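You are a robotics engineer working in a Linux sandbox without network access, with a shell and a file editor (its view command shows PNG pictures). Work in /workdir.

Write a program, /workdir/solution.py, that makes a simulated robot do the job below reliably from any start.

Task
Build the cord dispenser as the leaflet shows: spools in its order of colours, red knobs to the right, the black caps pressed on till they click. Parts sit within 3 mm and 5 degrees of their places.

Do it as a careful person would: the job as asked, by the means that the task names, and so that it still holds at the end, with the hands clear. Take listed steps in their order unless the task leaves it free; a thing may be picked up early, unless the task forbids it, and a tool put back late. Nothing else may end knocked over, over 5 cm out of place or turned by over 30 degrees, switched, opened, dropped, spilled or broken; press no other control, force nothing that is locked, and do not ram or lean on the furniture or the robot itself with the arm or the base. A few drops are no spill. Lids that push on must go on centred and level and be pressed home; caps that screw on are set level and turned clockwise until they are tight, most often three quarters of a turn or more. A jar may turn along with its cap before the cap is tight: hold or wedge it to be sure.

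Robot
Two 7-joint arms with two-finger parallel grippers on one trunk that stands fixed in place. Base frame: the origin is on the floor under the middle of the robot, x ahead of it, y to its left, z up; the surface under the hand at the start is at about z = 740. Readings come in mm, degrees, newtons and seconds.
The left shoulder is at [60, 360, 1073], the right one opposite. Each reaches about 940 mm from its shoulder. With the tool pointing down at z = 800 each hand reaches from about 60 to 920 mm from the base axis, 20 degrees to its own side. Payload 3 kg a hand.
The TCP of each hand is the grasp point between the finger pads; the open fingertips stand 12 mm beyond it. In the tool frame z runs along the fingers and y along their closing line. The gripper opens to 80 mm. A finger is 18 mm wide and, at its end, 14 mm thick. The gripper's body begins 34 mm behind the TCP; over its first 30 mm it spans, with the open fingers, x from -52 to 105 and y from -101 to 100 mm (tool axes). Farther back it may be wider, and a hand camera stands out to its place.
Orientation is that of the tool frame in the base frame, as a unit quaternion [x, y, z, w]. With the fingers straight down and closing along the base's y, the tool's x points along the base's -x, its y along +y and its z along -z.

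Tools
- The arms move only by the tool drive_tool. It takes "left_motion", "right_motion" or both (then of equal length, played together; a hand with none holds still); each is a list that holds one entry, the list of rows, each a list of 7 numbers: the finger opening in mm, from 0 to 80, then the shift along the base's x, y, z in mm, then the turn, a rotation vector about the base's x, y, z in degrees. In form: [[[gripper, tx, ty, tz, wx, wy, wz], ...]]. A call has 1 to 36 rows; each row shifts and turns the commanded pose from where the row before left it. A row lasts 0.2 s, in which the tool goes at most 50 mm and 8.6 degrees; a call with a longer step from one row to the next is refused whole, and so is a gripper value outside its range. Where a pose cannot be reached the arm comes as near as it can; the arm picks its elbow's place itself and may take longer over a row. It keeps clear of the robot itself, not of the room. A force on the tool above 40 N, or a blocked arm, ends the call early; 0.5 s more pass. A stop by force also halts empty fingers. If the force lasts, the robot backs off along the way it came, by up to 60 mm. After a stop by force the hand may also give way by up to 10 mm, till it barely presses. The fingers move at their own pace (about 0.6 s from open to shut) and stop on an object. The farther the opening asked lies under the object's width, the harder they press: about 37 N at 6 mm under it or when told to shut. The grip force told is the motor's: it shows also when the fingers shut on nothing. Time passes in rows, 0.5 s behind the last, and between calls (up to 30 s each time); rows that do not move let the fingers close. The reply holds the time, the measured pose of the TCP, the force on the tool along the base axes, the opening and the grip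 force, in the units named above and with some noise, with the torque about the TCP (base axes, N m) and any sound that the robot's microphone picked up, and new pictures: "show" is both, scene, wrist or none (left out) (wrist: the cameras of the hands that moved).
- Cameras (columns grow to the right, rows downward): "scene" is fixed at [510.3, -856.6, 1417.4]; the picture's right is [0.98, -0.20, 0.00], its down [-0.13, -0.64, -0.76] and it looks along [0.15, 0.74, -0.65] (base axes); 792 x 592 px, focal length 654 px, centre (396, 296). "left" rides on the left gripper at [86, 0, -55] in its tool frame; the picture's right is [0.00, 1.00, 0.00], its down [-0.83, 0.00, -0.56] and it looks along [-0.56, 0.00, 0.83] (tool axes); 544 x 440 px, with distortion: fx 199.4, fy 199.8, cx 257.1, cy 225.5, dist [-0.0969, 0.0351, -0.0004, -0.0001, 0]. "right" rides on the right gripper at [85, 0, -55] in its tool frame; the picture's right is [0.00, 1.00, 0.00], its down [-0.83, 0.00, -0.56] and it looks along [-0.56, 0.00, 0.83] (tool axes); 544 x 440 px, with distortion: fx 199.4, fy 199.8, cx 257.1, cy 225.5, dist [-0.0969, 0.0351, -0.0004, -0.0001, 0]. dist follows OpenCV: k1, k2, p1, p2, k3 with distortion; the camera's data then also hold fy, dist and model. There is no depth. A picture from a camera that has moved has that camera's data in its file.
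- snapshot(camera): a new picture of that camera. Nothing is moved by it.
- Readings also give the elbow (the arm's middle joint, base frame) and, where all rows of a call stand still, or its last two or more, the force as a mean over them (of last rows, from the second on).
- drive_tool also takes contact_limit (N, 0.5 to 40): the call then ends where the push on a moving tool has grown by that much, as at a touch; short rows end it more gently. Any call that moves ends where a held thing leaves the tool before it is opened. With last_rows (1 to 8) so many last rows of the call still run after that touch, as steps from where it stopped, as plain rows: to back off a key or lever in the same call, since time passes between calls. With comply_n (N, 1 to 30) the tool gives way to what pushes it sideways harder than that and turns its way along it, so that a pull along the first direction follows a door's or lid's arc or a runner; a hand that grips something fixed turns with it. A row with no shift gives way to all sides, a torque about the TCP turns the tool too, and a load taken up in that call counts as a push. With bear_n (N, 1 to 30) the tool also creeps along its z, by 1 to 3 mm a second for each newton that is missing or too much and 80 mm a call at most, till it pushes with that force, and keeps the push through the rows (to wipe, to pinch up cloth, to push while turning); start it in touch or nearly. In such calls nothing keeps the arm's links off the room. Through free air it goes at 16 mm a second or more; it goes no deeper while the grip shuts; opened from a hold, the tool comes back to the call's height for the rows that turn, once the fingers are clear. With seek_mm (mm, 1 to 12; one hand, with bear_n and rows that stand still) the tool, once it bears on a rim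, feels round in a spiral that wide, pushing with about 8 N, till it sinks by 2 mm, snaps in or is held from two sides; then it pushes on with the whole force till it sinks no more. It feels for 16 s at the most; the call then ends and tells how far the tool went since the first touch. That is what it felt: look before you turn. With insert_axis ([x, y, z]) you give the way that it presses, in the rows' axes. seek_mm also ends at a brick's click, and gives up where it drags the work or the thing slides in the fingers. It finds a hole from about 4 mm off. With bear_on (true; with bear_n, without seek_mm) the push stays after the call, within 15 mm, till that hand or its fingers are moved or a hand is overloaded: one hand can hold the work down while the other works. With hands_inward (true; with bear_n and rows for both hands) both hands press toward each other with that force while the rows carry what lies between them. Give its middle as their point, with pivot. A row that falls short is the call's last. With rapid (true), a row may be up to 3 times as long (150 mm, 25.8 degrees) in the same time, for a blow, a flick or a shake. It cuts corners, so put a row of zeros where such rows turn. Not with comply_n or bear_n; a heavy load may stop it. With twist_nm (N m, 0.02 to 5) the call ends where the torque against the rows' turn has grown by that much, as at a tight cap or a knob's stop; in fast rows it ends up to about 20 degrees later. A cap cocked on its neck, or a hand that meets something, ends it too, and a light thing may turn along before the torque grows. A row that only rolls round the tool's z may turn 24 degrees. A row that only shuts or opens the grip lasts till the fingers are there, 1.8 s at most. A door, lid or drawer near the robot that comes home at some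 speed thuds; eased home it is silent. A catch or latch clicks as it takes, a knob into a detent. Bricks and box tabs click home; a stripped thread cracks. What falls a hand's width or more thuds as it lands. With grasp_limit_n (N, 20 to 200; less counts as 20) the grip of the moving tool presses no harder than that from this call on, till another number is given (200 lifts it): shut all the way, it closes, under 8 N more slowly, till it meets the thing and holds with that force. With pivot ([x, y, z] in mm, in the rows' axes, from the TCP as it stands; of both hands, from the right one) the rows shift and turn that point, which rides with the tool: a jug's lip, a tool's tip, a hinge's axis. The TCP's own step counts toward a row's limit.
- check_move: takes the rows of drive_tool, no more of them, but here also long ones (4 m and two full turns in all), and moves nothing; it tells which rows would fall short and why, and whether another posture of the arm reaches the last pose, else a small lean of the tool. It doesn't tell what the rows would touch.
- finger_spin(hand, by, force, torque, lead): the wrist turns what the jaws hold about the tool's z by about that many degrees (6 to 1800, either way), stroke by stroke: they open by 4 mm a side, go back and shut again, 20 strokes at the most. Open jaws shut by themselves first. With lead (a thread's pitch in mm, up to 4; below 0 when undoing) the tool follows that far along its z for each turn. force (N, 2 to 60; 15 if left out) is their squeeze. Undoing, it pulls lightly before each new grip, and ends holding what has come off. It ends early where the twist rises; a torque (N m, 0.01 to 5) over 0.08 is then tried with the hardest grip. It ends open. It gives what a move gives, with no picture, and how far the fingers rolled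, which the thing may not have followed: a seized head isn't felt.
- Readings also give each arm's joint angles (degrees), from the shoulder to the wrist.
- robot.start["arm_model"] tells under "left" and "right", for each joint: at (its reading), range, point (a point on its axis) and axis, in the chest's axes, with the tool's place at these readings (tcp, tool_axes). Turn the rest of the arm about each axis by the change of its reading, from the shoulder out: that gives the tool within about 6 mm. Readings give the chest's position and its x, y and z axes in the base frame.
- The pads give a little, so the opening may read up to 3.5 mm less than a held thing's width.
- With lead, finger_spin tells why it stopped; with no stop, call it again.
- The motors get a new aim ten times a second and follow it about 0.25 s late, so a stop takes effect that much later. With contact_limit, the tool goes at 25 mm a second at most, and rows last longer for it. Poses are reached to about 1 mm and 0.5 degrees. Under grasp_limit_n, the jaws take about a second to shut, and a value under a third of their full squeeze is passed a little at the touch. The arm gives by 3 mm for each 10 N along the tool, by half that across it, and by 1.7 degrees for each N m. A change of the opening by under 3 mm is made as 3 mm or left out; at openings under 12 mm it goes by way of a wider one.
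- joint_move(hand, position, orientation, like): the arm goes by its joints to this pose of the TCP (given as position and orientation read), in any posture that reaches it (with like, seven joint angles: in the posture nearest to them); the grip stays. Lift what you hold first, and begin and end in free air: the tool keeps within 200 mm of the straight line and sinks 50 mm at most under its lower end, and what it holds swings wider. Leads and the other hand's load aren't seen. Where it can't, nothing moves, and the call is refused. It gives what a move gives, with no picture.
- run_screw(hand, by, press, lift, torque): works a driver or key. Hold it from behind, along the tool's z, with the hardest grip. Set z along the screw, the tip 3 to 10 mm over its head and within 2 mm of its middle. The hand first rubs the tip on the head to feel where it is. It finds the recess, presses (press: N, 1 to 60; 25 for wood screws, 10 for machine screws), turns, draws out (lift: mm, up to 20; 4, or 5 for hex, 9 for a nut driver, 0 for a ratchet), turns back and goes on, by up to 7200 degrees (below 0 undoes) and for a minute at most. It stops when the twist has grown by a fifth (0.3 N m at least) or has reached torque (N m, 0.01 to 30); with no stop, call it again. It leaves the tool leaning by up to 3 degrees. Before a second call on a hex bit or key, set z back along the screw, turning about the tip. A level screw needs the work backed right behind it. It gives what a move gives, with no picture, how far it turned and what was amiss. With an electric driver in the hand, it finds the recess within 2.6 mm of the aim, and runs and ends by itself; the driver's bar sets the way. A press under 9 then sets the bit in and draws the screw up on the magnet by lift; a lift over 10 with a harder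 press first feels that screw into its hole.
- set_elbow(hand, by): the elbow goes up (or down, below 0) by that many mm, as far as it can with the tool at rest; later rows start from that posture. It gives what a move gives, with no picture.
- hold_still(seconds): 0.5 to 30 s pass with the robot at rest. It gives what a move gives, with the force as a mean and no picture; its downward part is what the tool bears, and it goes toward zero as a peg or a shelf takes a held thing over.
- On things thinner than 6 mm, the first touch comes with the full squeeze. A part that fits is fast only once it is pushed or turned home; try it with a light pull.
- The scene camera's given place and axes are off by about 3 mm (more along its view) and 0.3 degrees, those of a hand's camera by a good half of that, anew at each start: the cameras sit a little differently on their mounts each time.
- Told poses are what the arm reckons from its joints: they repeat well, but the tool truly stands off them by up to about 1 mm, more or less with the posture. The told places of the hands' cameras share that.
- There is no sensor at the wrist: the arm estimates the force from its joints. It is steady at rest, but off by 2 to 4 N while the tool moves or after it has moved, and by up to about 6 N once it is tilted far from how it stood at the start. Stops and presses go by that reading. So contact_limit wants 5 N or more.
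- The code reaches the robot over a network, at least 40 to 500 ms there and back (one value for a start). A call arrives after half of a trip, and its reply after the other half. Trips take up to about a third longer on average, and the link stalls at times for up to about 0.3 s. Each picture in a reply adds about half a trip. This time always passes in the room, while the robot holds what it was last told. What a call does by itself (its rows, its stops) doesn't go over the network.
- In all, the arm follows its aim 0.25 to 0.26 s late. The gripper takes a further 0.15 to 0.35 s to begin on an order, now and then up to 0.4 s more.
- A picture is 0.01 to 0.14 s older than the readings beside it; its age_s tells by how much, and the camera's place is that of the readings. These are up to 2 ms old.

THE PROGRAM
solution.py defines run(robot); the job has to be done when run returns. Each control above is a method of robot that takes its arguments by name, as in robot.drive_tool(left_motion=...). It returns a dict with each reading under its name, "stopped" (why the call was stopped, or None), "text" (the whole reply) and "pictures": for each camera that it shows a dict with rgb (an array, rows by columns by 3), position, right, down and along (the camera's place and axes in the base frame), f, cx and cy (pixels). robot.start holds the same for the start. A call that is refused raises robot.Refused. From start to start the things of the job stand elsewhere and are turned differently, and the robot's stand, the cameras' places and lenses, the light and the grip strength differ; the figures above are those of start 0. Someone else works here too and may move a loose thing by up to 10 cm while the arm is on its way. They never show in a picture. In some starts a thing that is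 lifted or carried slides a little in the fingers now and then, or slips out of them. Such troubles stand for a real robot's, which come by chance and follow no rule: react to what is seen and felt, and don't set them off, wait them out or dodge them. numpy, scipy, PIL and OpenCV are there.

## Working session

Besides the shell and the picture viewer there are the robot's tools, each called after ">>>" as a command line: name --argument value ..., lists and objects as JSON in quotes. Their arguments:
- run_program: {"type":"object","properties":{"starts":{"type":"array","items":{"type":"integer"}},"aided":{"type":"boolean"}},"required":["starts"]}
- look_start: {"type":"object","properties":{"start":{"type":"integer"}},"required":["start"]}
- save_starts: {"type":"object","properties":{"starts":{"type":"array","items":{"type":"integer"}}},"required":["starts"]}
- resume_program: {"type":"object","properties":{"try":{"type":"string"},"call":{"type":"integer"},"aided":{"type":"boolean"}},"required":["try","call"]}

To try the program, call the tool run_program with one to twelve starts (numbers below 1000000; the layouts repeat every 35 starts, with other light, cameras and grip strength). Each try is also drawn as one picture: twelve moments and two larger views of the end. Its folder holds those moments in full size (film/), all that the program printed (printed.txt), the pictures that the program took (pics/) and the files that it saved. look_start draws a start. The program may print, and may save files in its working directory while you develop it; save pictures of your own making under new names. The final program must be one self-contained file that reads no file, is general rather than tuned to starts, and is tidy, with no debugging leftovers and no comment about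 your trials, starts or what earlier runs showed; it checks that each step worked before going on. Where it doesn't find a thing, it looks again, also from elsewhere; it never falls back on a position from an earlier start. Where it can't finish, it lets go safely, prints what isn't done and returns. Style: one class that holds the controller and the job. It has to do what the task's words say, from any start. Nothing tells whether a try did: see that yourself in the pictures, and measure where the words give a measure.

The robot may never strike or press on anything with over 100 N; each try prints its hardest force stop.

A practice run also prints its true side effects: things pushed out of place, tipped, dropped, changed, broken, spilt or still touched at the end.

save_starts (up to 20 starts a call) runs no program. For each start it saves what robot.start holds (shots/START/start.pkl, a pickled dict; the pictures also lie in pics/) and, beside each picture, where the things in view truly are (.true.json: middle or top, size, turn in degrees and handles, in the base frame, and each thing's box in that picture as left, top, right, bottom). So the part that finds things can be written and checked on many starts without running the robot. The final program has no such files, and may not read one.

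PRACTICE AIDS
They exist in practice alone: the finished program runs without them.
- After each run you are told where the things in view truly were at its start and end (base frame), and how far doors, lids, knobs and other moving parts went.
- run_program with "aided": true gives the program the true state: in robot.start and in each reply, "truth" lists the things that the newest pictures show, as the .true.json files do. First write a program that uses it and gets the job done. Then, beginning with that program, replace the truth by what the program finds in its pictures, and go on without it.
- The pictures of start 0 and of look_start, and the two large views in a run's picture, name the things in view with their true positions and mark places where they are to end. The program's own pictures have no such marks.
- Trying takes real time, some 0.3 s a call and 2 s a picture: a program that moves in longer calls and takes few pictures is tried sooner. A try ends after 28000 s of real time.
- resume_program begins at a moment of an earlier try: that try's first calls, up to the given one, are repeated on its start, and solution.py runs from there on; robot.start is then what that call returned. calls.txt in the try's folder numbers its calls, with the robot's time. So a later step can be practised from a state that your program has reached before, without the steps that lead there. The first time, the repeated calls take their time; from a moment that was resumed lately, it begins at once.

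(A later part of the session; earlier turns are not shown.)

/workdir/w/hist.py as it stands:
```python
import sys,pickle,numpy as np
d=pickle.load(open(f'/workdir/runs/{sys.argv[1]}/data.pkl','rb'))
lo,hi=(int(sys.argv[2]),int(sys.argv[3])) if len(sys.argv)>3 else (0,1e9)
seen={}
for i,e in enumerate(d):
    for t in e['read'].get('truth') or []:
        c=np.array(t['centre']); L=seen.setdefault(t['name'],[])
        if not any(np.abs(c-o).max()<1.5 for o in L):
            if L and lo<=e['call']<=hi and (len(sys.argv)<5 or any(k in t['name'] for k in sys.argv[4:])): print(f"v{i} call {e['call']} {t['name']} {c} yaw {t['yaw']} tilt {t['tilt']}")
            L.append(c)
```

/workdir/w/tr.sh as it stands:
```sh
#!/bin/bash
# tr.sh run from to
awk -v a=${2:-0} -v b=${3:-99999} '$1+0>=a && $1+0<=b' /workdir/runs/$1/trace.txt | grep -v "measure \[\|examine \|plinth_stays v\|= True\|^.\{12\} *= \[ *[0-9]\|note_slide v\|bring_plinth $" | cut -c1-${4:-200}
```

```bash
cd /workdir; w/tr.sh 028_start5 160 335 200 | sed 's/red \[.*//' | grep -v "span\|measure_slide"; python w/hist.py 028_start5 160 440 cheek "spool rod" "rod cap"
```

```text
 160  399.4    =  w 28.1
 161  400.6   = left
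 162  405.4   =  held-gripped [0. 0. 0. 0. 0. 0.] true-est [1.2 0.4 0.9] yaw 12.0 tilt 90
 167  413.5  let_go [633.2 -57.7 782.3 -90.    0.    0. ] [  0.6 -28.   14.5   0.    0.    0. ]
 168  416.5  see_plinth left
 170  421.5   = [v65 v66] plinth [661.1 -57.3 767.9 -90. ] true-est [-0.1  0.3 -0. ] 
 170  421.5 set_rod first rod
 170  421.5  see_plinth right
 173  434.5   = [v67 v68] plinth [661.1 -57.2 768.1 -90. ] true-est [-0.1  0.2 -0. ] 
 173  434.5  locate first rod
 175  441.7   =  [ 639.  -436.5  766.6   86.4    0.     0. ] true-est [-0.3  0.3  0.4] yaw 177.0 tilt 90
 175  441.7  fetch first rod [right] [[ 88.8 -28.   13.9 180.    0.    0. ] [295.8 -28.   13.9 180.    0.    0. ]]
 175  441.7   close_on first rod plan(right [ -7.   0.   3. 180. -50.   0.] at [ 638.6 -443.5  769.6  -93.6  -50.     0. ] cost 59)
 179  454.3    =  w 18.8
 180  455.5   = right
 180  455.5  back_plinth first rod
 180  455.5   put_finger left [-78.30 -28.00 29.90]
 188  471.2   = False
 188  471.2  SETBACK the plinth has been moved
 188  471.2 recover 
 188  471.2  set_down [ 639.  -436.5  766.6   86.4    0.     0. ]
 189  474.1    =  held-gripped [ 0.1 -0.  -2.9  0.3  1.  -0.3] true-est [ 0.1 -0.1  1.9] yaw 175.0 tilt 90
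 193  480.5   let_go [ 639.  -436.5  766.6   86.4    0.     0. ]
 196  487.3 set_rod first rod
 196  487.3  see_plinth left
 198  493.1   = [v74 v75] plinth [661.2 -57.1 767.6 -90. ] true-est [-0.2  0.1 -0. ] 
 198  493.1  see_plinth right
 201  508.3   = [v76 v77] plinth [661.  -57.2 767.9 -90. ] true-est [ 0.   0.2 -0. ] 
 201  508.3  locate first rod
 203  515.5   =  [ 639.4 -436.3  766.6   86.2    0.     0. ] true-est [-0.5  0.1  0.4] yaw 176.0 tilt 90
 203  515.5  fetch first rod [right] [[ 88.8 -28.   13.9 180.    0.    0. ] [295.8 -28.   13.9 180.    0.    0. ]]
 203  515.5   close_on first rod plan(right [ -7.   0.   3. 180. -50.   0.] at [ 638.9 -443.3  769.6  -93.8  -50.     0. ] cost 59)
 206  527.0    =  w 19.0
 207  528.1   = right
 207  528.1  back_plinth first rod
 207  528.1   put_finger left [-78.30 -28.00 29.90]
 213  541.7   = False
 213  541.7  SETBACK the plinth has been moved
 213  541.7 recover 
 213  541.7  set_down [ 639.4 -436.3  766.6   86.2    0.     0. ]
 214  544.6    =  held-gripped [-0.  -0.1 -0.   0.5 -0.  -0.7] true-est [ 0.8 -0.1  0.7] yaw 177.0 tilt 90
 219  552.2   let_go [ 639.4 -436.3  766.6   86.2    0.     0. ]
 222  558.9 set_rod first rod
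 222  558.9  see_plinth left
 224  564.8   = [v83 v84] plinth [661.2 -57.1 767.7 -89.9] true-est [-0.2  0.1 -0.1] 
 224  564.8  see_plinth right
 227  579.0   = [v85 v86] plinth [661.1 -57.3 768.  -90. ] true-est [-0.1  0.3 -0. ] 
 227  579.0  locate first rod
 229  586.2   =  [ 639.2 -435.9  766.6   86.2    0.     0. ] true-est [ 0.1 -0.1  0.4] yaw 176.0 tilt 90
 229  586.2  fetch first rod [right] [[ 88.8 -28.   13.9 180.    0.    0. ] [295.8 -28.   13.9 180.    0.    0. ]]
 229  586.2   close_on first rod plan(right [ -7.   0.   3. 180. -50.   0.] at [ 638.8 -442.9  769.6  -93.8  -50.     0. ] cost 59)
 233  598.8    =  w 18.8
 234  600.0   = right
 234  600.0  back_plinth first rod
 234  600.0   put_finger left [-78.30 -28.00 29.90]
 240  612.6   =  held-gripped [-0.  -0.  -0.   1.1 -0.  -1.3] true-est [-0.3 -0.7  0.6] yaw -180.0 tilt 90
 242  615.5  thread first rod 295.80
 245  628.6   let_go [ 633.2 -146.1  781.9   90.     0.     0. ] [ 88.8 -28.   13.9 180.    0.    0. ]
 246  631.6  centre_rod first rod 3.00
 246  631.6   see_plinth right
 248  642.0      OFF right aim [649.5 -82.2 878.5  65.    0.    0. ] by [-0.   2.8 -0.8 -0.   0.1  0.4] j [ 18.  32.   8. 103.  -6.  45. -36.] 
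 249  645.1    = [v91 v92] plinth [661.  -57.2 768.1 -90. ] true-est [-0.   0.2 -0. ] 
 249  645.1 set_rod second rod
 249  645.1  locate second rod
 251  652.6   =  [ 693.7 -439.7  766.6   86.3    0.     0. ] true-est [-0.1  0.2  0.4] yaw 177.0 tilt 90
 251  652.6  fetch second rod [right] [[ 88.8  28.   13.9 180.    0.    0. ] [295.8  28.   13.9 180.    0.    0. ]]
 251  652.6   close_on second rod plan(right [ -7.   0.   3. 180. -50.   0.] at [ 693.3 -446.7  769.6  -93.7  -50.     0. ] cost 59)
 255  665.2    =  w 19.0
 256  666.4   = right
 256  666.4  back_plinth second rod
 256  666.4   put_finger left [-78.30 28.00 29.90]
 264  681.6   =  held-gripped [-0.  -0.  -0.  -0.2 -0.   0.3] true-est [-0.3  0.   0.2] yaw -178.0 tilt 90
 267  685.6  thread second rod 295.80
 270  698.9   let_go [ 689.1 -146.   782.    90.     0.     0. ] [ 88.8  28.   13.9 180.    0.    0. ]
 271  701.8  centre_rod second rod 3.00
 271  701.8   see_plinth right
 274  715.3    = [v97 v98] plinth [661.2 -57.  768.1 -89.9] true-est [-0.2 -0.  -0.1] 
 274  715.3 set_cap first cap first rod
 274  715.3  see_plinth left
 277  726.8   = [v99 v100] plinth [661.2 -56.8 767.7 -89.9] true-est [-0.2 -0.2 -0.1] 
 277  726.8  fetch first cap [left] [[-91.2 -28.   13.9   0.    0.    0. ] [-109.2  -28.    13.9    0.     0.     0. ]]
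 277  726.8   locate first cap
 279  734.6     facing_bore left [645.4 209.3 760.  -89.6   0.    0. ]
 280  736.6    =  [645.4 209.3 760.  -89.6   0.    0. ] true-est [ 0.3 -0.4  1. ] yaw 179.0 tilt 90
 280  736.6   close_on first cap plan(left [-1.   0.   8.3  0.   0.   0. ] at [645.4 210.3 768.3 -89.6   0.    0. ] cost 2)
 284  743.9    =  w 19.1
 285  745.0   = left
 286  747.9   =  held-gripped [ 0.  0.  0.  0. -0.  0.] true-est [0.  0.4 0.7] yaw 180.0 tilt 90
 286  747.9  put_finger right [ 99.8 -28.   13.9]
 291  758.1  slip_on first cap
 294  763.1   let_go [633.1  32.3 781.6 -89.9   0.    0. ] [-89.2 -28.   13.9   0.    0.    0. ]
 295  766.1  put_finger left [-100.2  -28.    13.9]
 299  773.3  press_home first cap
 308  783.7     left [635.   53.8 787.8 -88.8  15.5   0.1] F [-1.1, 3.9, -3.9] w 9.8 right [ 634.3 -166.1  789.1  -91.2  -15.8   -0.1] F [0.1, -3.0, -0.3] w 0.0 stopped in row 2 (left hand): the force
 310  786.5   SETBACK the cap has not clicked
 310  786.5 recover 
 312  788.4 set_cap first cap first rod
 312  788.4  see_plinth left
 315  797.5   = [v106 v107] plinth [661.6 -56.7 767.8 -90.2] true-est [ 0.4 -0.3  0.2] 
 315  797.5  put_finger left [-104.2  -28.    13.9]
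 323  812.7  put_finger right [ 99.8 -28.   13.9]
 330  824.9  press_home first cap
v71 call 181 spool rod [ 644. -351.  790.] yaw 177.0 tilt 90
v72 call 188 spool rod [ 633. -267.  782.] yaw 179.0 tilt 90
v73 call 189 spool rod [ 644. -351.  807.] yaw 175.0 tilt 90
v91 call 248 spool rod [633. -61. 782.] yaw 180.0 tilt 90
v95 call 257 spool rod [ 699. -355.  791.] yaw 178.0 tilt 90
v96 call 264 spool rod [ 689. -268.  782.] yaw -178.0 tilt 90
v97 call 273 spool rod [689. -61. 782.] yaw -180.0 tilt 90
v104 call 286 rod cap [633.  72. 817.] yaw 180.0 tilt 90
v106 call 314 dispenser cheek [663.  17. 786.] yaw -90.0 tilt 4
v106 call 314 spool rod [635. -61. 785.] yaw -6.0 tilt 88
v106 call 314 rod cap [636.  33. 788.] yaw -6.0 tilt 88
v110 call 344 dispenser cheek [665.  18. 786.] yaw -91.0 tilt 4
v110 call 344 spool rod [691. -61. 783.] yaw -178.0 tilt 89
v114 call 371 dispenser cheek [666.  17. 788.] yaw -91.0 tilt 5
v114 call 371 rod cap [639.  34. 791.] yaw -7.0 tilt 88
v118 call 401 dispenser cheek [ 662. -130.  782.] yaw -91.0 tilt 0
v118 call 401 dispenser cheek [668.  17. 789.] yaw -92.0 tilt 6
v118 call 401 spool rod [637. -60. 786.] yaw -14.0 tilt 87
v118 call 401 spool rod [693. -62. 784.] yaw -174.0 tilt 88
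v118 call 401 rod cap [641.  34. 792.] yaw -10.0 tilt 87
```

```bash
cd /workdir; ls; wc -l dev/*.py; cat solution.py
```

```text
dev
pics
runs
shots
solution.py
start0
w
    52 dev/base.py
   378 dev/core.py
   202 dev/exp1.py
   124 dev/harness.py
  1036 dev/job.py
    29 dev/ld.py
    37 dev/m1.py
    26 dev/m2.py
    38 dev/m3.py
    23 dev/m4.py
    52 dev/m5.py
    58 dev/m6.py
    29 dev/m7.py
    33 dev/m7b.py
    16 dev/mont.py
   340 dev/see.py
    92 dev/vis.py
  2565 total
import sys
sys.path.insert(0,'/workdir/dev')
from harness import run
```

```bash
cd /workdir; sed -n 1,520p dev/job.py
```

```text
from see import *

# --------------------------------------------------------------------- hands

SHOULDERS = {"left": np.array([60.0, 360.0, 1073.0]), "right": np.array([60.0, -360.0, 1073.0])}
PARKING = {"left": pose_at((520, 430, 1000)), "right": pose_at((520, -500, 1000))}
SIDES = {"left": -1, "right": 1}
REACH = 704.0
FINGER_ROOM = 10.0


def other(hand):
    return HANDS[hand == "left"]


def stretch(hand, pose):
    """How far the arm has to stretch for this pose, to be compared with REACH."""
    up = axes_of(*pose[3:])[:, 2]
    wrist = pose[:3] + 207 * up - SHOULDERS[hand]
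    return np.hypot(np.linalg.norm(np.cross(wrist, up)) - 88, wrist @ up)


def bearing(hand, place):
    way = place[:2] - SHOULDERS[hand][:2]
    return np.degrees(np.arctan2(way[1], way[0]))


def wrist_turn(hand, pose):
    """How far from the middle of its range the wrist stands in this pose."""
    axes = axes_of(*pose[3:])
    forearm = (unit((pose[:3] + 207 * axes[:, 2] - SHOULDERS[hand]) * [1, 1, 0]) - 0.55 * Z) @ axes
    return wrap(-np.degrees(np.arctan2(forearm[1], forearm[0])) - 45 * SIDES[hand])


def unwound(hand, start, pose):
    """The pose, its heading counted so that the turn from start keeps the wrist within its range."""
    heading = start[3] + bearing(hand, pose) - bearing(hand, start) + wrist_turn(hand, pose) - wrist_turn(hand, start)
    return np.r_[pose[:3], heading + wrap(pose[3] - heading), pose[4:]]


def hand_shape(opening):
    """Palm, camera, back, wrist and fingers."""
    shape = [((0, 0, 74), (28, 103, 42)), ((-68, 0, 80), (43, 18, 35)), ((40, 0, 80), (14, 20, 34)), ((0, 0, 185), (52, 52, 70))]
    for side in (-1, 1):
        shape += [((0, side * (opening / 2 + 7), -2), (9.3, 7.5, 10.3)), ((0, side * (opening / 2 + 15), 21), (9.3, 12, 13))]
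    return shape


def heights(boxes):
    """The lowest and the highest point of these placed boxes."""
    half = (np.abs(boxes[:, 1:4, 2]) * boxes[:, 4]).sum(1)
    return (boxes[:, 0, 2] - half).min(), (boxes[:, 0, 2] + half).max()


def way_out(pose):
    """The way nearest to straight up along which open fingers can leave what they stand round."""
    closing = axes_of(*pose[3:])[:, 1]
    return unit(Z - closing * closing[2])


# ----------------------------------------------------------------------- job

SPOOL_PITCH = 45.9
SPOOL_LENGTH = 44.6
AXIS_HEIGHT = 13.9
CHEEK_FACE = SLOT_X + CHEEK_HALF[1]
KNOB_X = CHEEK_FACE + 1.8 + 9
CAP_DEPTH = 10.0
CLICK = 4.0
TRIES = 8
PLINTH_SHAPE = [((0, 0, -PLINTH_HEIGHT / 2), (*PLINTH_HALF, PLINTH_HEIGHT / 2))]
AROUND = np.array([(0, 0), (0, 1), (0, -1), (1, 0), (-1, 0), (1, 1), (-1, -1), (-1, 1), (1, -1), (0, 2), (0, -2)])


class Setback(Exception):
    """Something did not go as it should; the step can be tried again."""


def new_part(name, kind, colour=None):
    """seat is where it belongs and local where it is, both in the plinth's frame; local is None while it is elsewhere."""
    return Record(name=name, kind=kind, colour=colour, pose=None, lost=True, rough=True, seat=None, goal=None, local=None,
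                           bad_grasps=[], last_push=5.5)


def holds(hand, part, poses, grip):
    """All ways for the hand, gripping the part so, to reach it at these poses."""
    frames = axes_of(*poses[0][3:]) @ part.kind.turns @ axes_of(*grip[3:])
    for turn in part.kind.turns[(np.abs(frames[:, 2, 1]) < 0.15) & (frames[:, 2, 2] > 0.45)]:
        way = [pose_from(pose[:3] + axes @ grip[:3], axes @ axes_of(*grip[3:]))
               for pose in poses for axes in [axes_of(*pose[3:]) @ turn]]
        if all(stretch(hand, hold) < REACH and abs(wrist_turn(hand, hold)) < 150 for hold in way):
            yield way


def best_hold(hand, part, poses, grip, width, obstacles, coming=None):
    """The cost and the hand's pose, at the first of these poses of the part, of the best hold that is free at them all."""
    def cost(way):
        hold = way[0]
        failures = sum(distance(hold, bad) < 8 and angle_between(hold, bad) < 15 for bad in part.bad_grasps)
        turn = 0 if coming is None else abs(unwound(hand, coming, hold)[3] - coming[3])
        return abs(hold[4]) / 2 + abs(hold[5]) + abs(wrist_turn(hand, hold)) / 25 + turn / 15 + 30 * failures

    for way in sorted(holds(hand, part, poses, grip), key=cost):
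        if not any(overlap(boxes_at(hold, hand_shape(width + FINGER_ROOM)), obstacles) for hold in way):
            return cost(way), way[0]
    return None


def settled(part, rest):
    """Where a part comes to lie that is let go aslant."""
    height, pitch, roll = part.kind.rests[0]
    return pose_at((*rest[:2], TABLE + height), rest[3], pitch, roll) if rest[4] > 10 else rest


class Assembler:
    """Builds the cord dispenser."""

    def __init__(self, robot):
        self.robot, self.reading = robot, robot.start
        self.aim = {hand: np.zeros(6) for hand in HANDS}
        self.opening = {hand: 80.0 for hand in HANDS}
        self.gains, self.mount, self.calibrated = {}, {}, set()
        self.table = self.spool_board = self.rod_board = self.plinth = self.leaflet = self.load = None
        self.plinth_seen_by, self.cradles, self.clicks = None, [], 0
        self.cheeks = [new_part(f"the {side} cheek", CHEEK) for side in ("right", "left")]
        self.spools = {colour: new_part(f"the {colour} spool", SPOOL, colour) for colour in TINTS}
        self.rods = [new_part(f"the {rank} rod", ROD, "red") for rank in ("first", "second")]
        self.caps = [new_part(f"the {rank} cap", CAP, "black") for rank in ("first", "second")]
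        self.parts = [*self.cheeks, *self.spools.values(), *self.rods, *self.caps]
        for cheek, side in zip(self.cheeks, (1, -1)):
            cheek.seat = pose_at((side * SLOT_X, 0, 13.7), 90)
        for hand in HANDS:
            self.aim[hand] = self.measured(hand)
            self.find_mount(hand)

    # ------------------------------------------------------------- the steps

    def build(self):
        steps = [("find the parts", self.find_parts), ("read the leaflet", self.read_order),
                 ("set the right cheek", self.set_cheek, self.cheeks[0]), ("bring the plinth within reach", self.bring_plinth),
                 ("set the left cheek", self.set_cheek, self.cheeks[1]),
                 *[("lay the back row of spools", self.lay_row, 1), ("lay the front row of spools", self.lay_row, -1)],
                 *((f"thread {rod.name}", self.set_rod, rod) for rod in self.rods),
                 *((f"press on {cap.name}", self.set_cap, cap, rod) for cap, rod in zip(self.caps, self.rods)),
                 *((f"centre {rod.name}", self.centre_rod, rod) for rod in self.rods),
                 ("check the cheeks and the spools", self.finish)]
        for number, (name, step, *arguments) in enumerate(steps):
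            try:
                self.persist(step, *arguments)
            except Setback as trouble:
                print(f"Could not {name}: {trouble}. Not done: " + "; ".join(step[0] for step in steps[number:]) + ".")
                break
        else:
            print("The cord dispenser is built.")
        self.recover()
        for hand in HANDS:
            self.park(hand)

    def persist(self, step, *arguments):
        for remaining in reversed(range(TRIES)):
            try:
                return step(*arguments)
            except Setback:
                if not remaining:
                    raise
                self.recover()

    def recover(self):
        """Sets down what is still held, and lifts the hands clear."""
        with suppress(Setback):
            if self.load:
                self.set_down(self.load.origin)
        for hand in HANDS:
            with suppress(Setback):
                if self.load and self.load.hand == hand:
                    self.drive_on(hand, -80 * Z, feel=8)
                    self.lose()
                if self.opening[hand] == 0 and self.reading[hand + "_grip_width"] > 4:
                    self.grip(hand, self.reading[hand + "_grip_width"] + FINGER_ROOM)
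                self.drive_on(hand, max(880 - self.aim[hand][2], 0) * Z, speed=12)
        self.plinth_seen_by = None

    def find_parts(self):
        for attempt in range(3):
            views = self.survey(attempt)
            for part in self.parts:
                if part.lost:
                    self.place_roughly(part, views)
            if not any(part.lost for part in self.parts):
                break

    def read_order(self):
        for ahead, aside in ((720, -90), (680, 0), (740, -170), (640, -90), (700, 90)):
            found = read_leaflet(self.look_from("right", pose_at((ahead, self.plinth[1] + aside, 915), 0, 28)))
            if found:
                break
        else:
            raise Setback("the leaflet's picture from above is not to be seen")
        rows, panel = found
        self.leaflet = compose(self.table, pose_at((365, panel + 115, 0), 0, -30))
        for colours, row in zip(rows, (1, -1)):
            for colour, column in zip(colours, (-1, 0, 1)):
                self.spools[colour].seat = pose_at((column * SPOOL_PITCH, row * ROW_Y, 14.5))
        self.move_plinth(self.plinth)

    def set_cheek(self, cheek):
        if cheek.local is not None and self.cheek_stands(cheek, self.see_plinth("right", again=True)):
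            return
        self.see_plinth("right")
        hand = self.fetch(cheek, ("right", "left"), [cheek.seat])
        self.arrive(hand, lambda: shifted(self.holding_at(cheek.goal), 45 * Z))
        self.ease_in(hand, self.holding_at(cheek.goal))
        self.let_go(cheek.goal, cheek.seat)
        if not self.cheek_stands(cheek, self.see_plinth("right", again=True)):
            raise Setback("the cheek does not stand in its slot")

    def ease_in(self, hand, seated):
        """Lowers a cheek into its slot; where it catches on the rim, it is pressed lightly and led round in small circles."""
        self.settle(hand, shifted(seated, 19 * Z), speed=8)
        self.move(hand, shifted(seated, 9 * Z), speed=2, rest=1)
        for radius in (1.0, 1.3, 1.6, 2.0, 2.5, 3.0):
            if self.measured(hand)[2] < seated[2] + 11:
                break
            centre = self.aim[hand]
            self.move(hand, *(centre + radius * np.array([np.cos(a), np.sin(a), 0, 0.4 * np.sin(2 * a), 0, 0])
                              for a in np.arange(8) * np.pi / 4), centre, rest=1)
        else:
            raise Setback("the cheek does not go into the slot")
        home = self.measured(hand)
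        home[2] = seated[2] - 3.5
        self.move(hand, home, speed=3, rest=2)

    def bring_plinth(self):
        """Slides the plinth, by its right cheek, to where the left hand reaches all its places."""
        cheek = self.cheeks[0]
        for _ in range(3):
            site = self.plinth_site()
            if self.strain(self.plinth) < self.strain(site) + 5 and abs(self.plinth[3] - site[3]) < 5:
                return
            self.see_plinth("right")
            plan = self.plan(cheek, cheek.pose, [], ("right",))
            if not plan:
                return
            self.arrive("right", lambda: shifted(compose(cheek.pose, relative(plan.start, plan.pose)), 55 * Z))
            if distance(cheek.pose, plan.start) > 2:
                continue
            self.close_on(cheek, plan)
            grip = relative(self.plinth, shifted(self.aim["right"], -4 * Z))
            site = shifted(site, 4 * unit(site[:3] - self.plinth[:3]))
            count = int(distance(site, self.plinth) / 15 + abs(site[3] - self.plinth[3]) / 5) + 1
            try:
                self.move("right", *(compose(self.plinth + (site - self.plinth) * k / count, grip) for k in range(count + 1)),
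                          speed=8, spin=2, rest=2)
            finally:
                self.move_plinth(pose_at((*compose(self.measured("right"), inverse(grip))[:2], PLINTH_TOP), site[3]))
                self.plinth_seen_by = None
            self.open_and_leave("right", plan.grasp.width)
            self.set_cheek(cheek)

    def lay_row(self, row):
        """Lays the spools of a row, first those at the cheeks; each look at the plinth checks those that lie there."""
        spools = [spool for spool in self.spools.values() if spool.seat[1] * row > 0]
        for _ in range(8):
            self.see_plinth(self.plinth_seen_by or "left")
            waiting = [spool for spool in spools if spool.local is None or abs(spool.local[0] - spool.seat[0]) > 2.8]
            if not waiting:
                return
            waiting = [spool for spool in waiting if spool.seat[0]] or waiting
            self.set_spool(min(waiting, key=lambda spool: (spool.local is None, spool.lost or stretch("left", pose_at(spool.pose[:3])))))
        raise Setback("the spools do not stay in their places")

    def set_spool(self, spool):
        """Lowers the spool where its row has room, and slides it up to the cheek or the neighbour."""
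        def laid(x):
            return self.holding_at(compose(self.plinth, pose_at((x, *spool.seat[1:3]))))

        self.bring_plinth()
        self.see_plinth("left")
        hand = self.fetch(spool, ("left", "right"), [spool.seat])
        self.arrive(hand, lambda: shifted(laid(self.room_for(spool)[0]), 50 * Z))
        entry, place = self.room_for(spool)
        for along in (0, -1.2, 1.2, -2.4, 2.4):
            target = laid(entry + along)
            self.settle(hand, shifted(target, 35 * Z), speed=8)
            if self.move(hand, shifted(target, 23 * Z), speed=2, feel=6):
                self.move(hand, target, feel=8, rest=2)
            sunk = self.measured(hand)[2] - target[2]
            if sunk < 12:
                break
        else:
            self.drive_on(hand, 20 * Z, speed=8)
            mates = [mate for mate in self.row_mates(spool) if not self.has_rod(mate)]
            if mates:
                min(mates, key=lambda mate: abs(mate.local[0] - spool.seat[0]) - abs(mate.seat[0] - spool.seat[0])).local = None
            raise Setback("the spool does not go down into its place")
        if entry != place:
            self.move(hand, shifted(laid(place), max(sunk, 0) * Z), speed=2, rest=1)
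        local = pose_at((place, *spool.seat[1:3]))
        self.let_go(compose(self.plinth, local), local)
        self.see_plinth(hand, again=True)

    def row_mates(self, spool):
        return [mate for mate in self.spools.values() if mate is not spool and mate.local is not None and mate.seat[1] == spool.seat[1]]

    def has_rod(self, spool):
        return any(rod.local is not None and rod.seat[1] == spool.seat[1] for rod in self.rods)

    def room_for(self, spool):
        """Where along its row to lower the spool, and where to leave it."""
        x, wall = spool.seat[0], SLOT_X - CHEEK_HALF[1] + SPOOL_LENGTH / 2
        walls = np.array([-wall, wall, *(mate.local[0] for mate in self.row_mates(spool))])
        low, high = walls[walls < x].max() + SPOOL_LENGTH, walls[walls > x].min() - SPOOL_LENGTH
        if high - low < 10:
            return (low + high) / 2, (low + high) / 2
        side = 1 if x - low < high - x else -1
        place = np.clip((low if side > 0 else high) + 0.3 * side, x - 1, x + 1)
        return place + 3.5 * side, place

    def set_rod(self, rod):
        self.bring_plinth()
        if rod.seat is None:
            self.choose_row(rod)
        if rod.lost or not self.threaded(rod):
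            for row in (1, -1):
                self.lay_row(row)
            self.see_plinth("right")
            self.locate(rod)
        if not self.threaded(rod):
            outside = shifted(rod.seat, (ROD_TIP + 28) * X)
            self.fetch(rod, ("right",), [rod.seat, outside], located=True)
            self.back_plinth(rod)
            view = self.travel("right", self.holding_at(compose(self.plinth, outside)), together=True, show=True)
            if not self.plinth_stays(view):
                raise Setback("the plinth has been moved")
            self.note_slide(view)
            self.settle("right", self.holding_at(compose(self.plinth, outside)))
            self.thread(rod, outside[0])
        self.centre_rod(rod, 3.0)

    def choose_row(self, rod):
        """Gives the rod a free row into which the hand can lead it without meeting the other rod."""
        taken = [mate.seat[1] for mate in self.rods if mate.seat is not None]
        seats = [pose_at((KNOB_X, y, AXIS_HEIGHT), 180) for y in (ROW_Y, -ROW_Y) if y not in taken]
        lying = [mate.pose for mate in self.rods if mate is not rod and not mate.lost and mate.local is None]
        rod.seat = max(seats, key=lambda seat: min(
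            (abs(point_in(pose, point_on(self.plinth, seat[:3] + ROD_TIP * X))[1]) for pose in lying), default=0))
        self.move_plinth(self.plinth)

    def back_plinth(self, rod):
        """Puts the left fingers against the left cheek, above the rod's hole, so that a push does not shift the plinth."""
        self.put_finger("left", (-CHEEK_FACE - 0.3, rod.seat[1], AXIS_HEIGHT + 16))

    def thread(self, rod, start):
        """Leads the held rod to its seat. Where its tip meets something, it feels round for the hole; the first hole is then its pivot."""
        def rod_at(x, offset, swing=(0, 0)):
            pivot = pose_at((SLOT_X, *rod.seat[1:3] + offset), 180 + swing[0], swing[1])
            return self.holding_at(compose(self.plinth, compose(pivot, pose_at((SLOT_X - x) * X))), self.aim["right"])

        def knob_x():
            return point_in(self.plinth, compose(self.measured("right"), self.load.held)[:3])[0]

        def feel_in(end, trials, slack):
            for number, trial in enumerate(trials):
                if number:
                    x = min(knob_x() + 5, start)
                    self.move("right", rod_at(x, *trials[number - 1]), rod_at(x, *trial), speed=3, rest=1)
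                if self.move("right", rod_at(end, *trial), feel=9, rest=2) or knob_x() < end + slack:
                    return trial[0]
            raise Setback("the rod does not go through")

        offset, entered = np.zeros(2), CHEEK_FACE + ROD_TIP - 14
        try:
            if start > entered:
                offset = feel_in(entered, [(2.5 * step,) for step in AROUND], 5)
            feel_in(KNOB_X, [(offset, 0.9 * step) for step in AROUND], 2.5)
        except Setback:
            if self.load:
                self.move("right", rod_at(knob_x(), offset), rod_at(KNOB_X + ROD_TIP + 15, offset), speed=4)
            raise
        self.let_go(rod.goal, rod.seat)

    def centre_rod(self, rod, leeway=1.2):
        """Sees that the rod is in its holes, and slides it along until its knob stands where it should."""
        for _ in range(4):
            view = self.see_plinth("right", again=True)[0]
            if rod.local is None or self.find_along([self.screened(view, rod)], rod, button_outline, redness) < 0.6:
                self.locate(rod)
                if not self.threaded(rod):
                    rod.local = None
                    raise Setback("the rod is not in its holes")
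                self.put_along(rod, point_in(self.plinth, rod.pose[:3])[0])
            excess = rod.local[0] - KNOB_X
            if abs(excess) < leeway:
                return
            if excess > 6:
                plan = self.plan(rod, rod.pose, [rod.goal], ("right",))
                if not plan:
                    raise Setback("the knob cannot be gripped")
                self.back_plinth(rod)
                self.close_on(rod, plan, together=True)
                self.take(rod, plan)
                self.thread(rod, KNOB_X + excess)
            else:
                self.nudge(rod, ("right",))
            leeway += 0.3
        raise Setback("the rod does not stay in its place")

    def nudge(self, part, hands):
        """Slides a rod, or a spool on its rod, the last millimetres to its seat."""
        plan = self.plan(part, part.pose, [], hands)
        if not plan:
            raise Setback(f"no way to grip {part.name}")
        self.close_on(part, plan)
        self.settle(plan.hand, shifted(self.measured(plan.hand), (part.goal - part.pose)[:3]), speed=1)
        self.open_and_leave(plan.hand, plan.grasp.width)
        self.put_along(part, part.seat[0])

    def finish(self):
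        """Presses down a cheek that has ridden up, and moves back a spool that has been pushed along."""
        for leeway in (1.3, 1.6, 1.9, 2.2, 2.6):
            views = self.see_plinth("left", again=True)
            errors = [self.cheek_error(cheek, views) for cheek in self.cheeks]
            risen = [(cheek, error) for cheek, error in zip(self.cheeks, errors)
                     if error is not None and max(error[2], abs(error[4])) > leeway]
            astray = [spool for spool in self.spools.values() if abs(spool.local[0] - spool.seat[0]) > max(leeway, 2)]
            if risen:
                self.press_down(*risen[0])
            elif astray:
                self.nudge(max(astray, key=lambda spool: abs(spool.local[0] - spool.seat[0])), ("left",))
            else:
                return
        raise Setback("a cheek or a spool does not stay in its place")

    def press_down(self, cheek, error):
        hand = HANDS[cheek.seat[0] > 0]
        top = point_on(cheek.goal, (np.clip(8 * error[4], -20, 20), 0, CHEEK_HALF[2] + 12))
        above = pose_at(top + 15 * Z, self.plinth[3] + 180 * (hand == "right"))
        self.travel(hand, above, opening=0, rest=2)
        self.correct(hand, above, 1.0)
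        self.drive_on(hand, -20 * Z, speed=2, feel=14, rest=2)
        self.drive_on(hand, 30 * Z, speed=10)

    def set_cap(self, cap, rod):
        """Slips the cap on and presses it home between the fingertips of both hands, so that the cheeks bear nothing."""
        cap.seat = pose_at((KNOB_X - ROD_TIP + CAP_DEPTH - 9, *rod.seat[1:3]))
        behind_knob, behind_cap = rod.seat[:3] + (9 + CLICK / 2) * X, cap.seat[:3] - (9 + CLICK / 2) * X
        self.see_plinth("left", again=True)
        if cap.local is None:
            self.fetch(cap, ("left",), [shifted(cap.seat, -2 * X), shifted(cap.seat, -20 * X)])
            self.arrive("left", lambda: shifted(self.holding_at(compose(self.plinth, shifted(cap.seat, -40 * X))), 35 * Z))
            self.put_finger("right", behind_knob)
            self.slip_on(cap)
            self.put_finger("left", behind_cap, look=False)
        else:
            self.put_finger("left", behind_cap - CLICK * X)
            self.put_finger("right", behind_knob)
            self.drive_on("left", CLICK * axes_of(*self.plinth[3:])[:, 0], speed=2, rest=1)
        self.press_home(cap)

    def put_finger(self, hand, place, look=True):
        """Brings the shut fingers from outside to this place of the plinth's frame, leaning so that only their tips meet it."""
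        def finger(out, up=0):
            return compose(self.plinth, pose_at(np.add(place, ((12.2 + out) * SIDES[hand], 0, 8 + up)), 0, -17 * SIDES[hand]))

        if look and not self.plinth_stays(self.travel(hand, finger(14, 45), together=True, opening=0, show=True)):
            raise Setback("the plinth has been moved")
        self.travel(hand, finger(12), together=True, opening=0)
        self.settle(hand, finger(5), speed=2.5)
        self.move(hand, finger(0), speed=2.5, rest=1)

    def span(self, left):
        """How far along the plinth this point of the left hand is from the tips of the right fingers."""
        points = point_on(self.measured("right"), (-9, 0, -12)), point_on(self.measured("left"), left)
        return np.subtract(*point_in(self.plinth, points))[0]

    def slip_on(self, cap):
        """Slides the held cap over the rod's tip while the right fingers back the knob."""
        for step in AROUND:
            before, on = (self.holding_at(compose(self.plinth, shifted(cap.seat, [x, *2.2 * step])), self.aim["left"])
                          for x in (-16, 0))
            self.settle("left", before, speed=8)
            self.move("left", on, feel=9, rest=2)
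            if self.span(self.load.held[:3]) < ROD_TIP + 18 - CAP_DEPTH + CLICK + 1:
                self.move("left", self.measured("left"), rest=1)
                return self.let_go(cap.goal, cap.seat)
            self.drive_on("left", before[:3] - on[:3], speed=4)
        raise Setback("the cap does not go over the rod's tip")

    def press_home(self, cap):
        """Presses cap and knob toward each other, a little harder each time, until the cap clicks."""
        axis, start, clicks = axes_of(*self.plinth[3:])[:, 0], {hand: self.measured(hand) for hand in HANDS}, self.clicks
        missing = False
        for _ in range(18):
            force = max(abs(self.reading[hand + "_force"] @ axis) for hand in HANDS)
            step = 2.5 if force < 29 else cap.last_push
            drifts = {hand: (start[hand] - self.measured(hand))[:3] for hand in HANDS}
            common = sum(drifts.values()) @ axis / 2
            stopped = self.move_both({
                hand: shifted(self.aim[hand], 0.8 * (drift + (common - drift @ axis) * axis) - step * SIDES[hand] * axis)
                for hand, drift in drifts.items()}, speed=15, rest=2)
            missing = self.span((9, 0, -12)) < ROD_TIP + 9 + 2
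            if self.clicks > clicks or missing or stopped:
                break
        self.move_both({hand: shifted(start[hand], 8 * SIDES[hand] * axis) for hand in HANDS}, speed=4, rest=1)
        self.move_both({hand: shifted(self.aim[hand], 70 * Z) for hand in HANDS}, speed=20)
        self.plinth_seen_by = None
        if self.clicks == clicks:
            cap.last_push = min(cap.last_push + 2.5, 13)
            if missing:
                cap.local, cap.lost = None, True
            raise Setback("the cap has not clicked")

    # ------------------------------------------------------ where things are

    def survey(self, attempt=0):
        """Looks over the whole table, each attempt from other places, and finds its edge, the boards and the plinth."""
        ahead, aside, heading = ((700, 0, 0), (660, 60, 15), (730, -60, -15))[attempt % 3]
        views = []
        for hand, y in (("right", -430), ("left", 130), ("right", -140)):
            views.append(self.look_from(hand, pose_at((ahead, y + aside, 970), heading, -12)))
```

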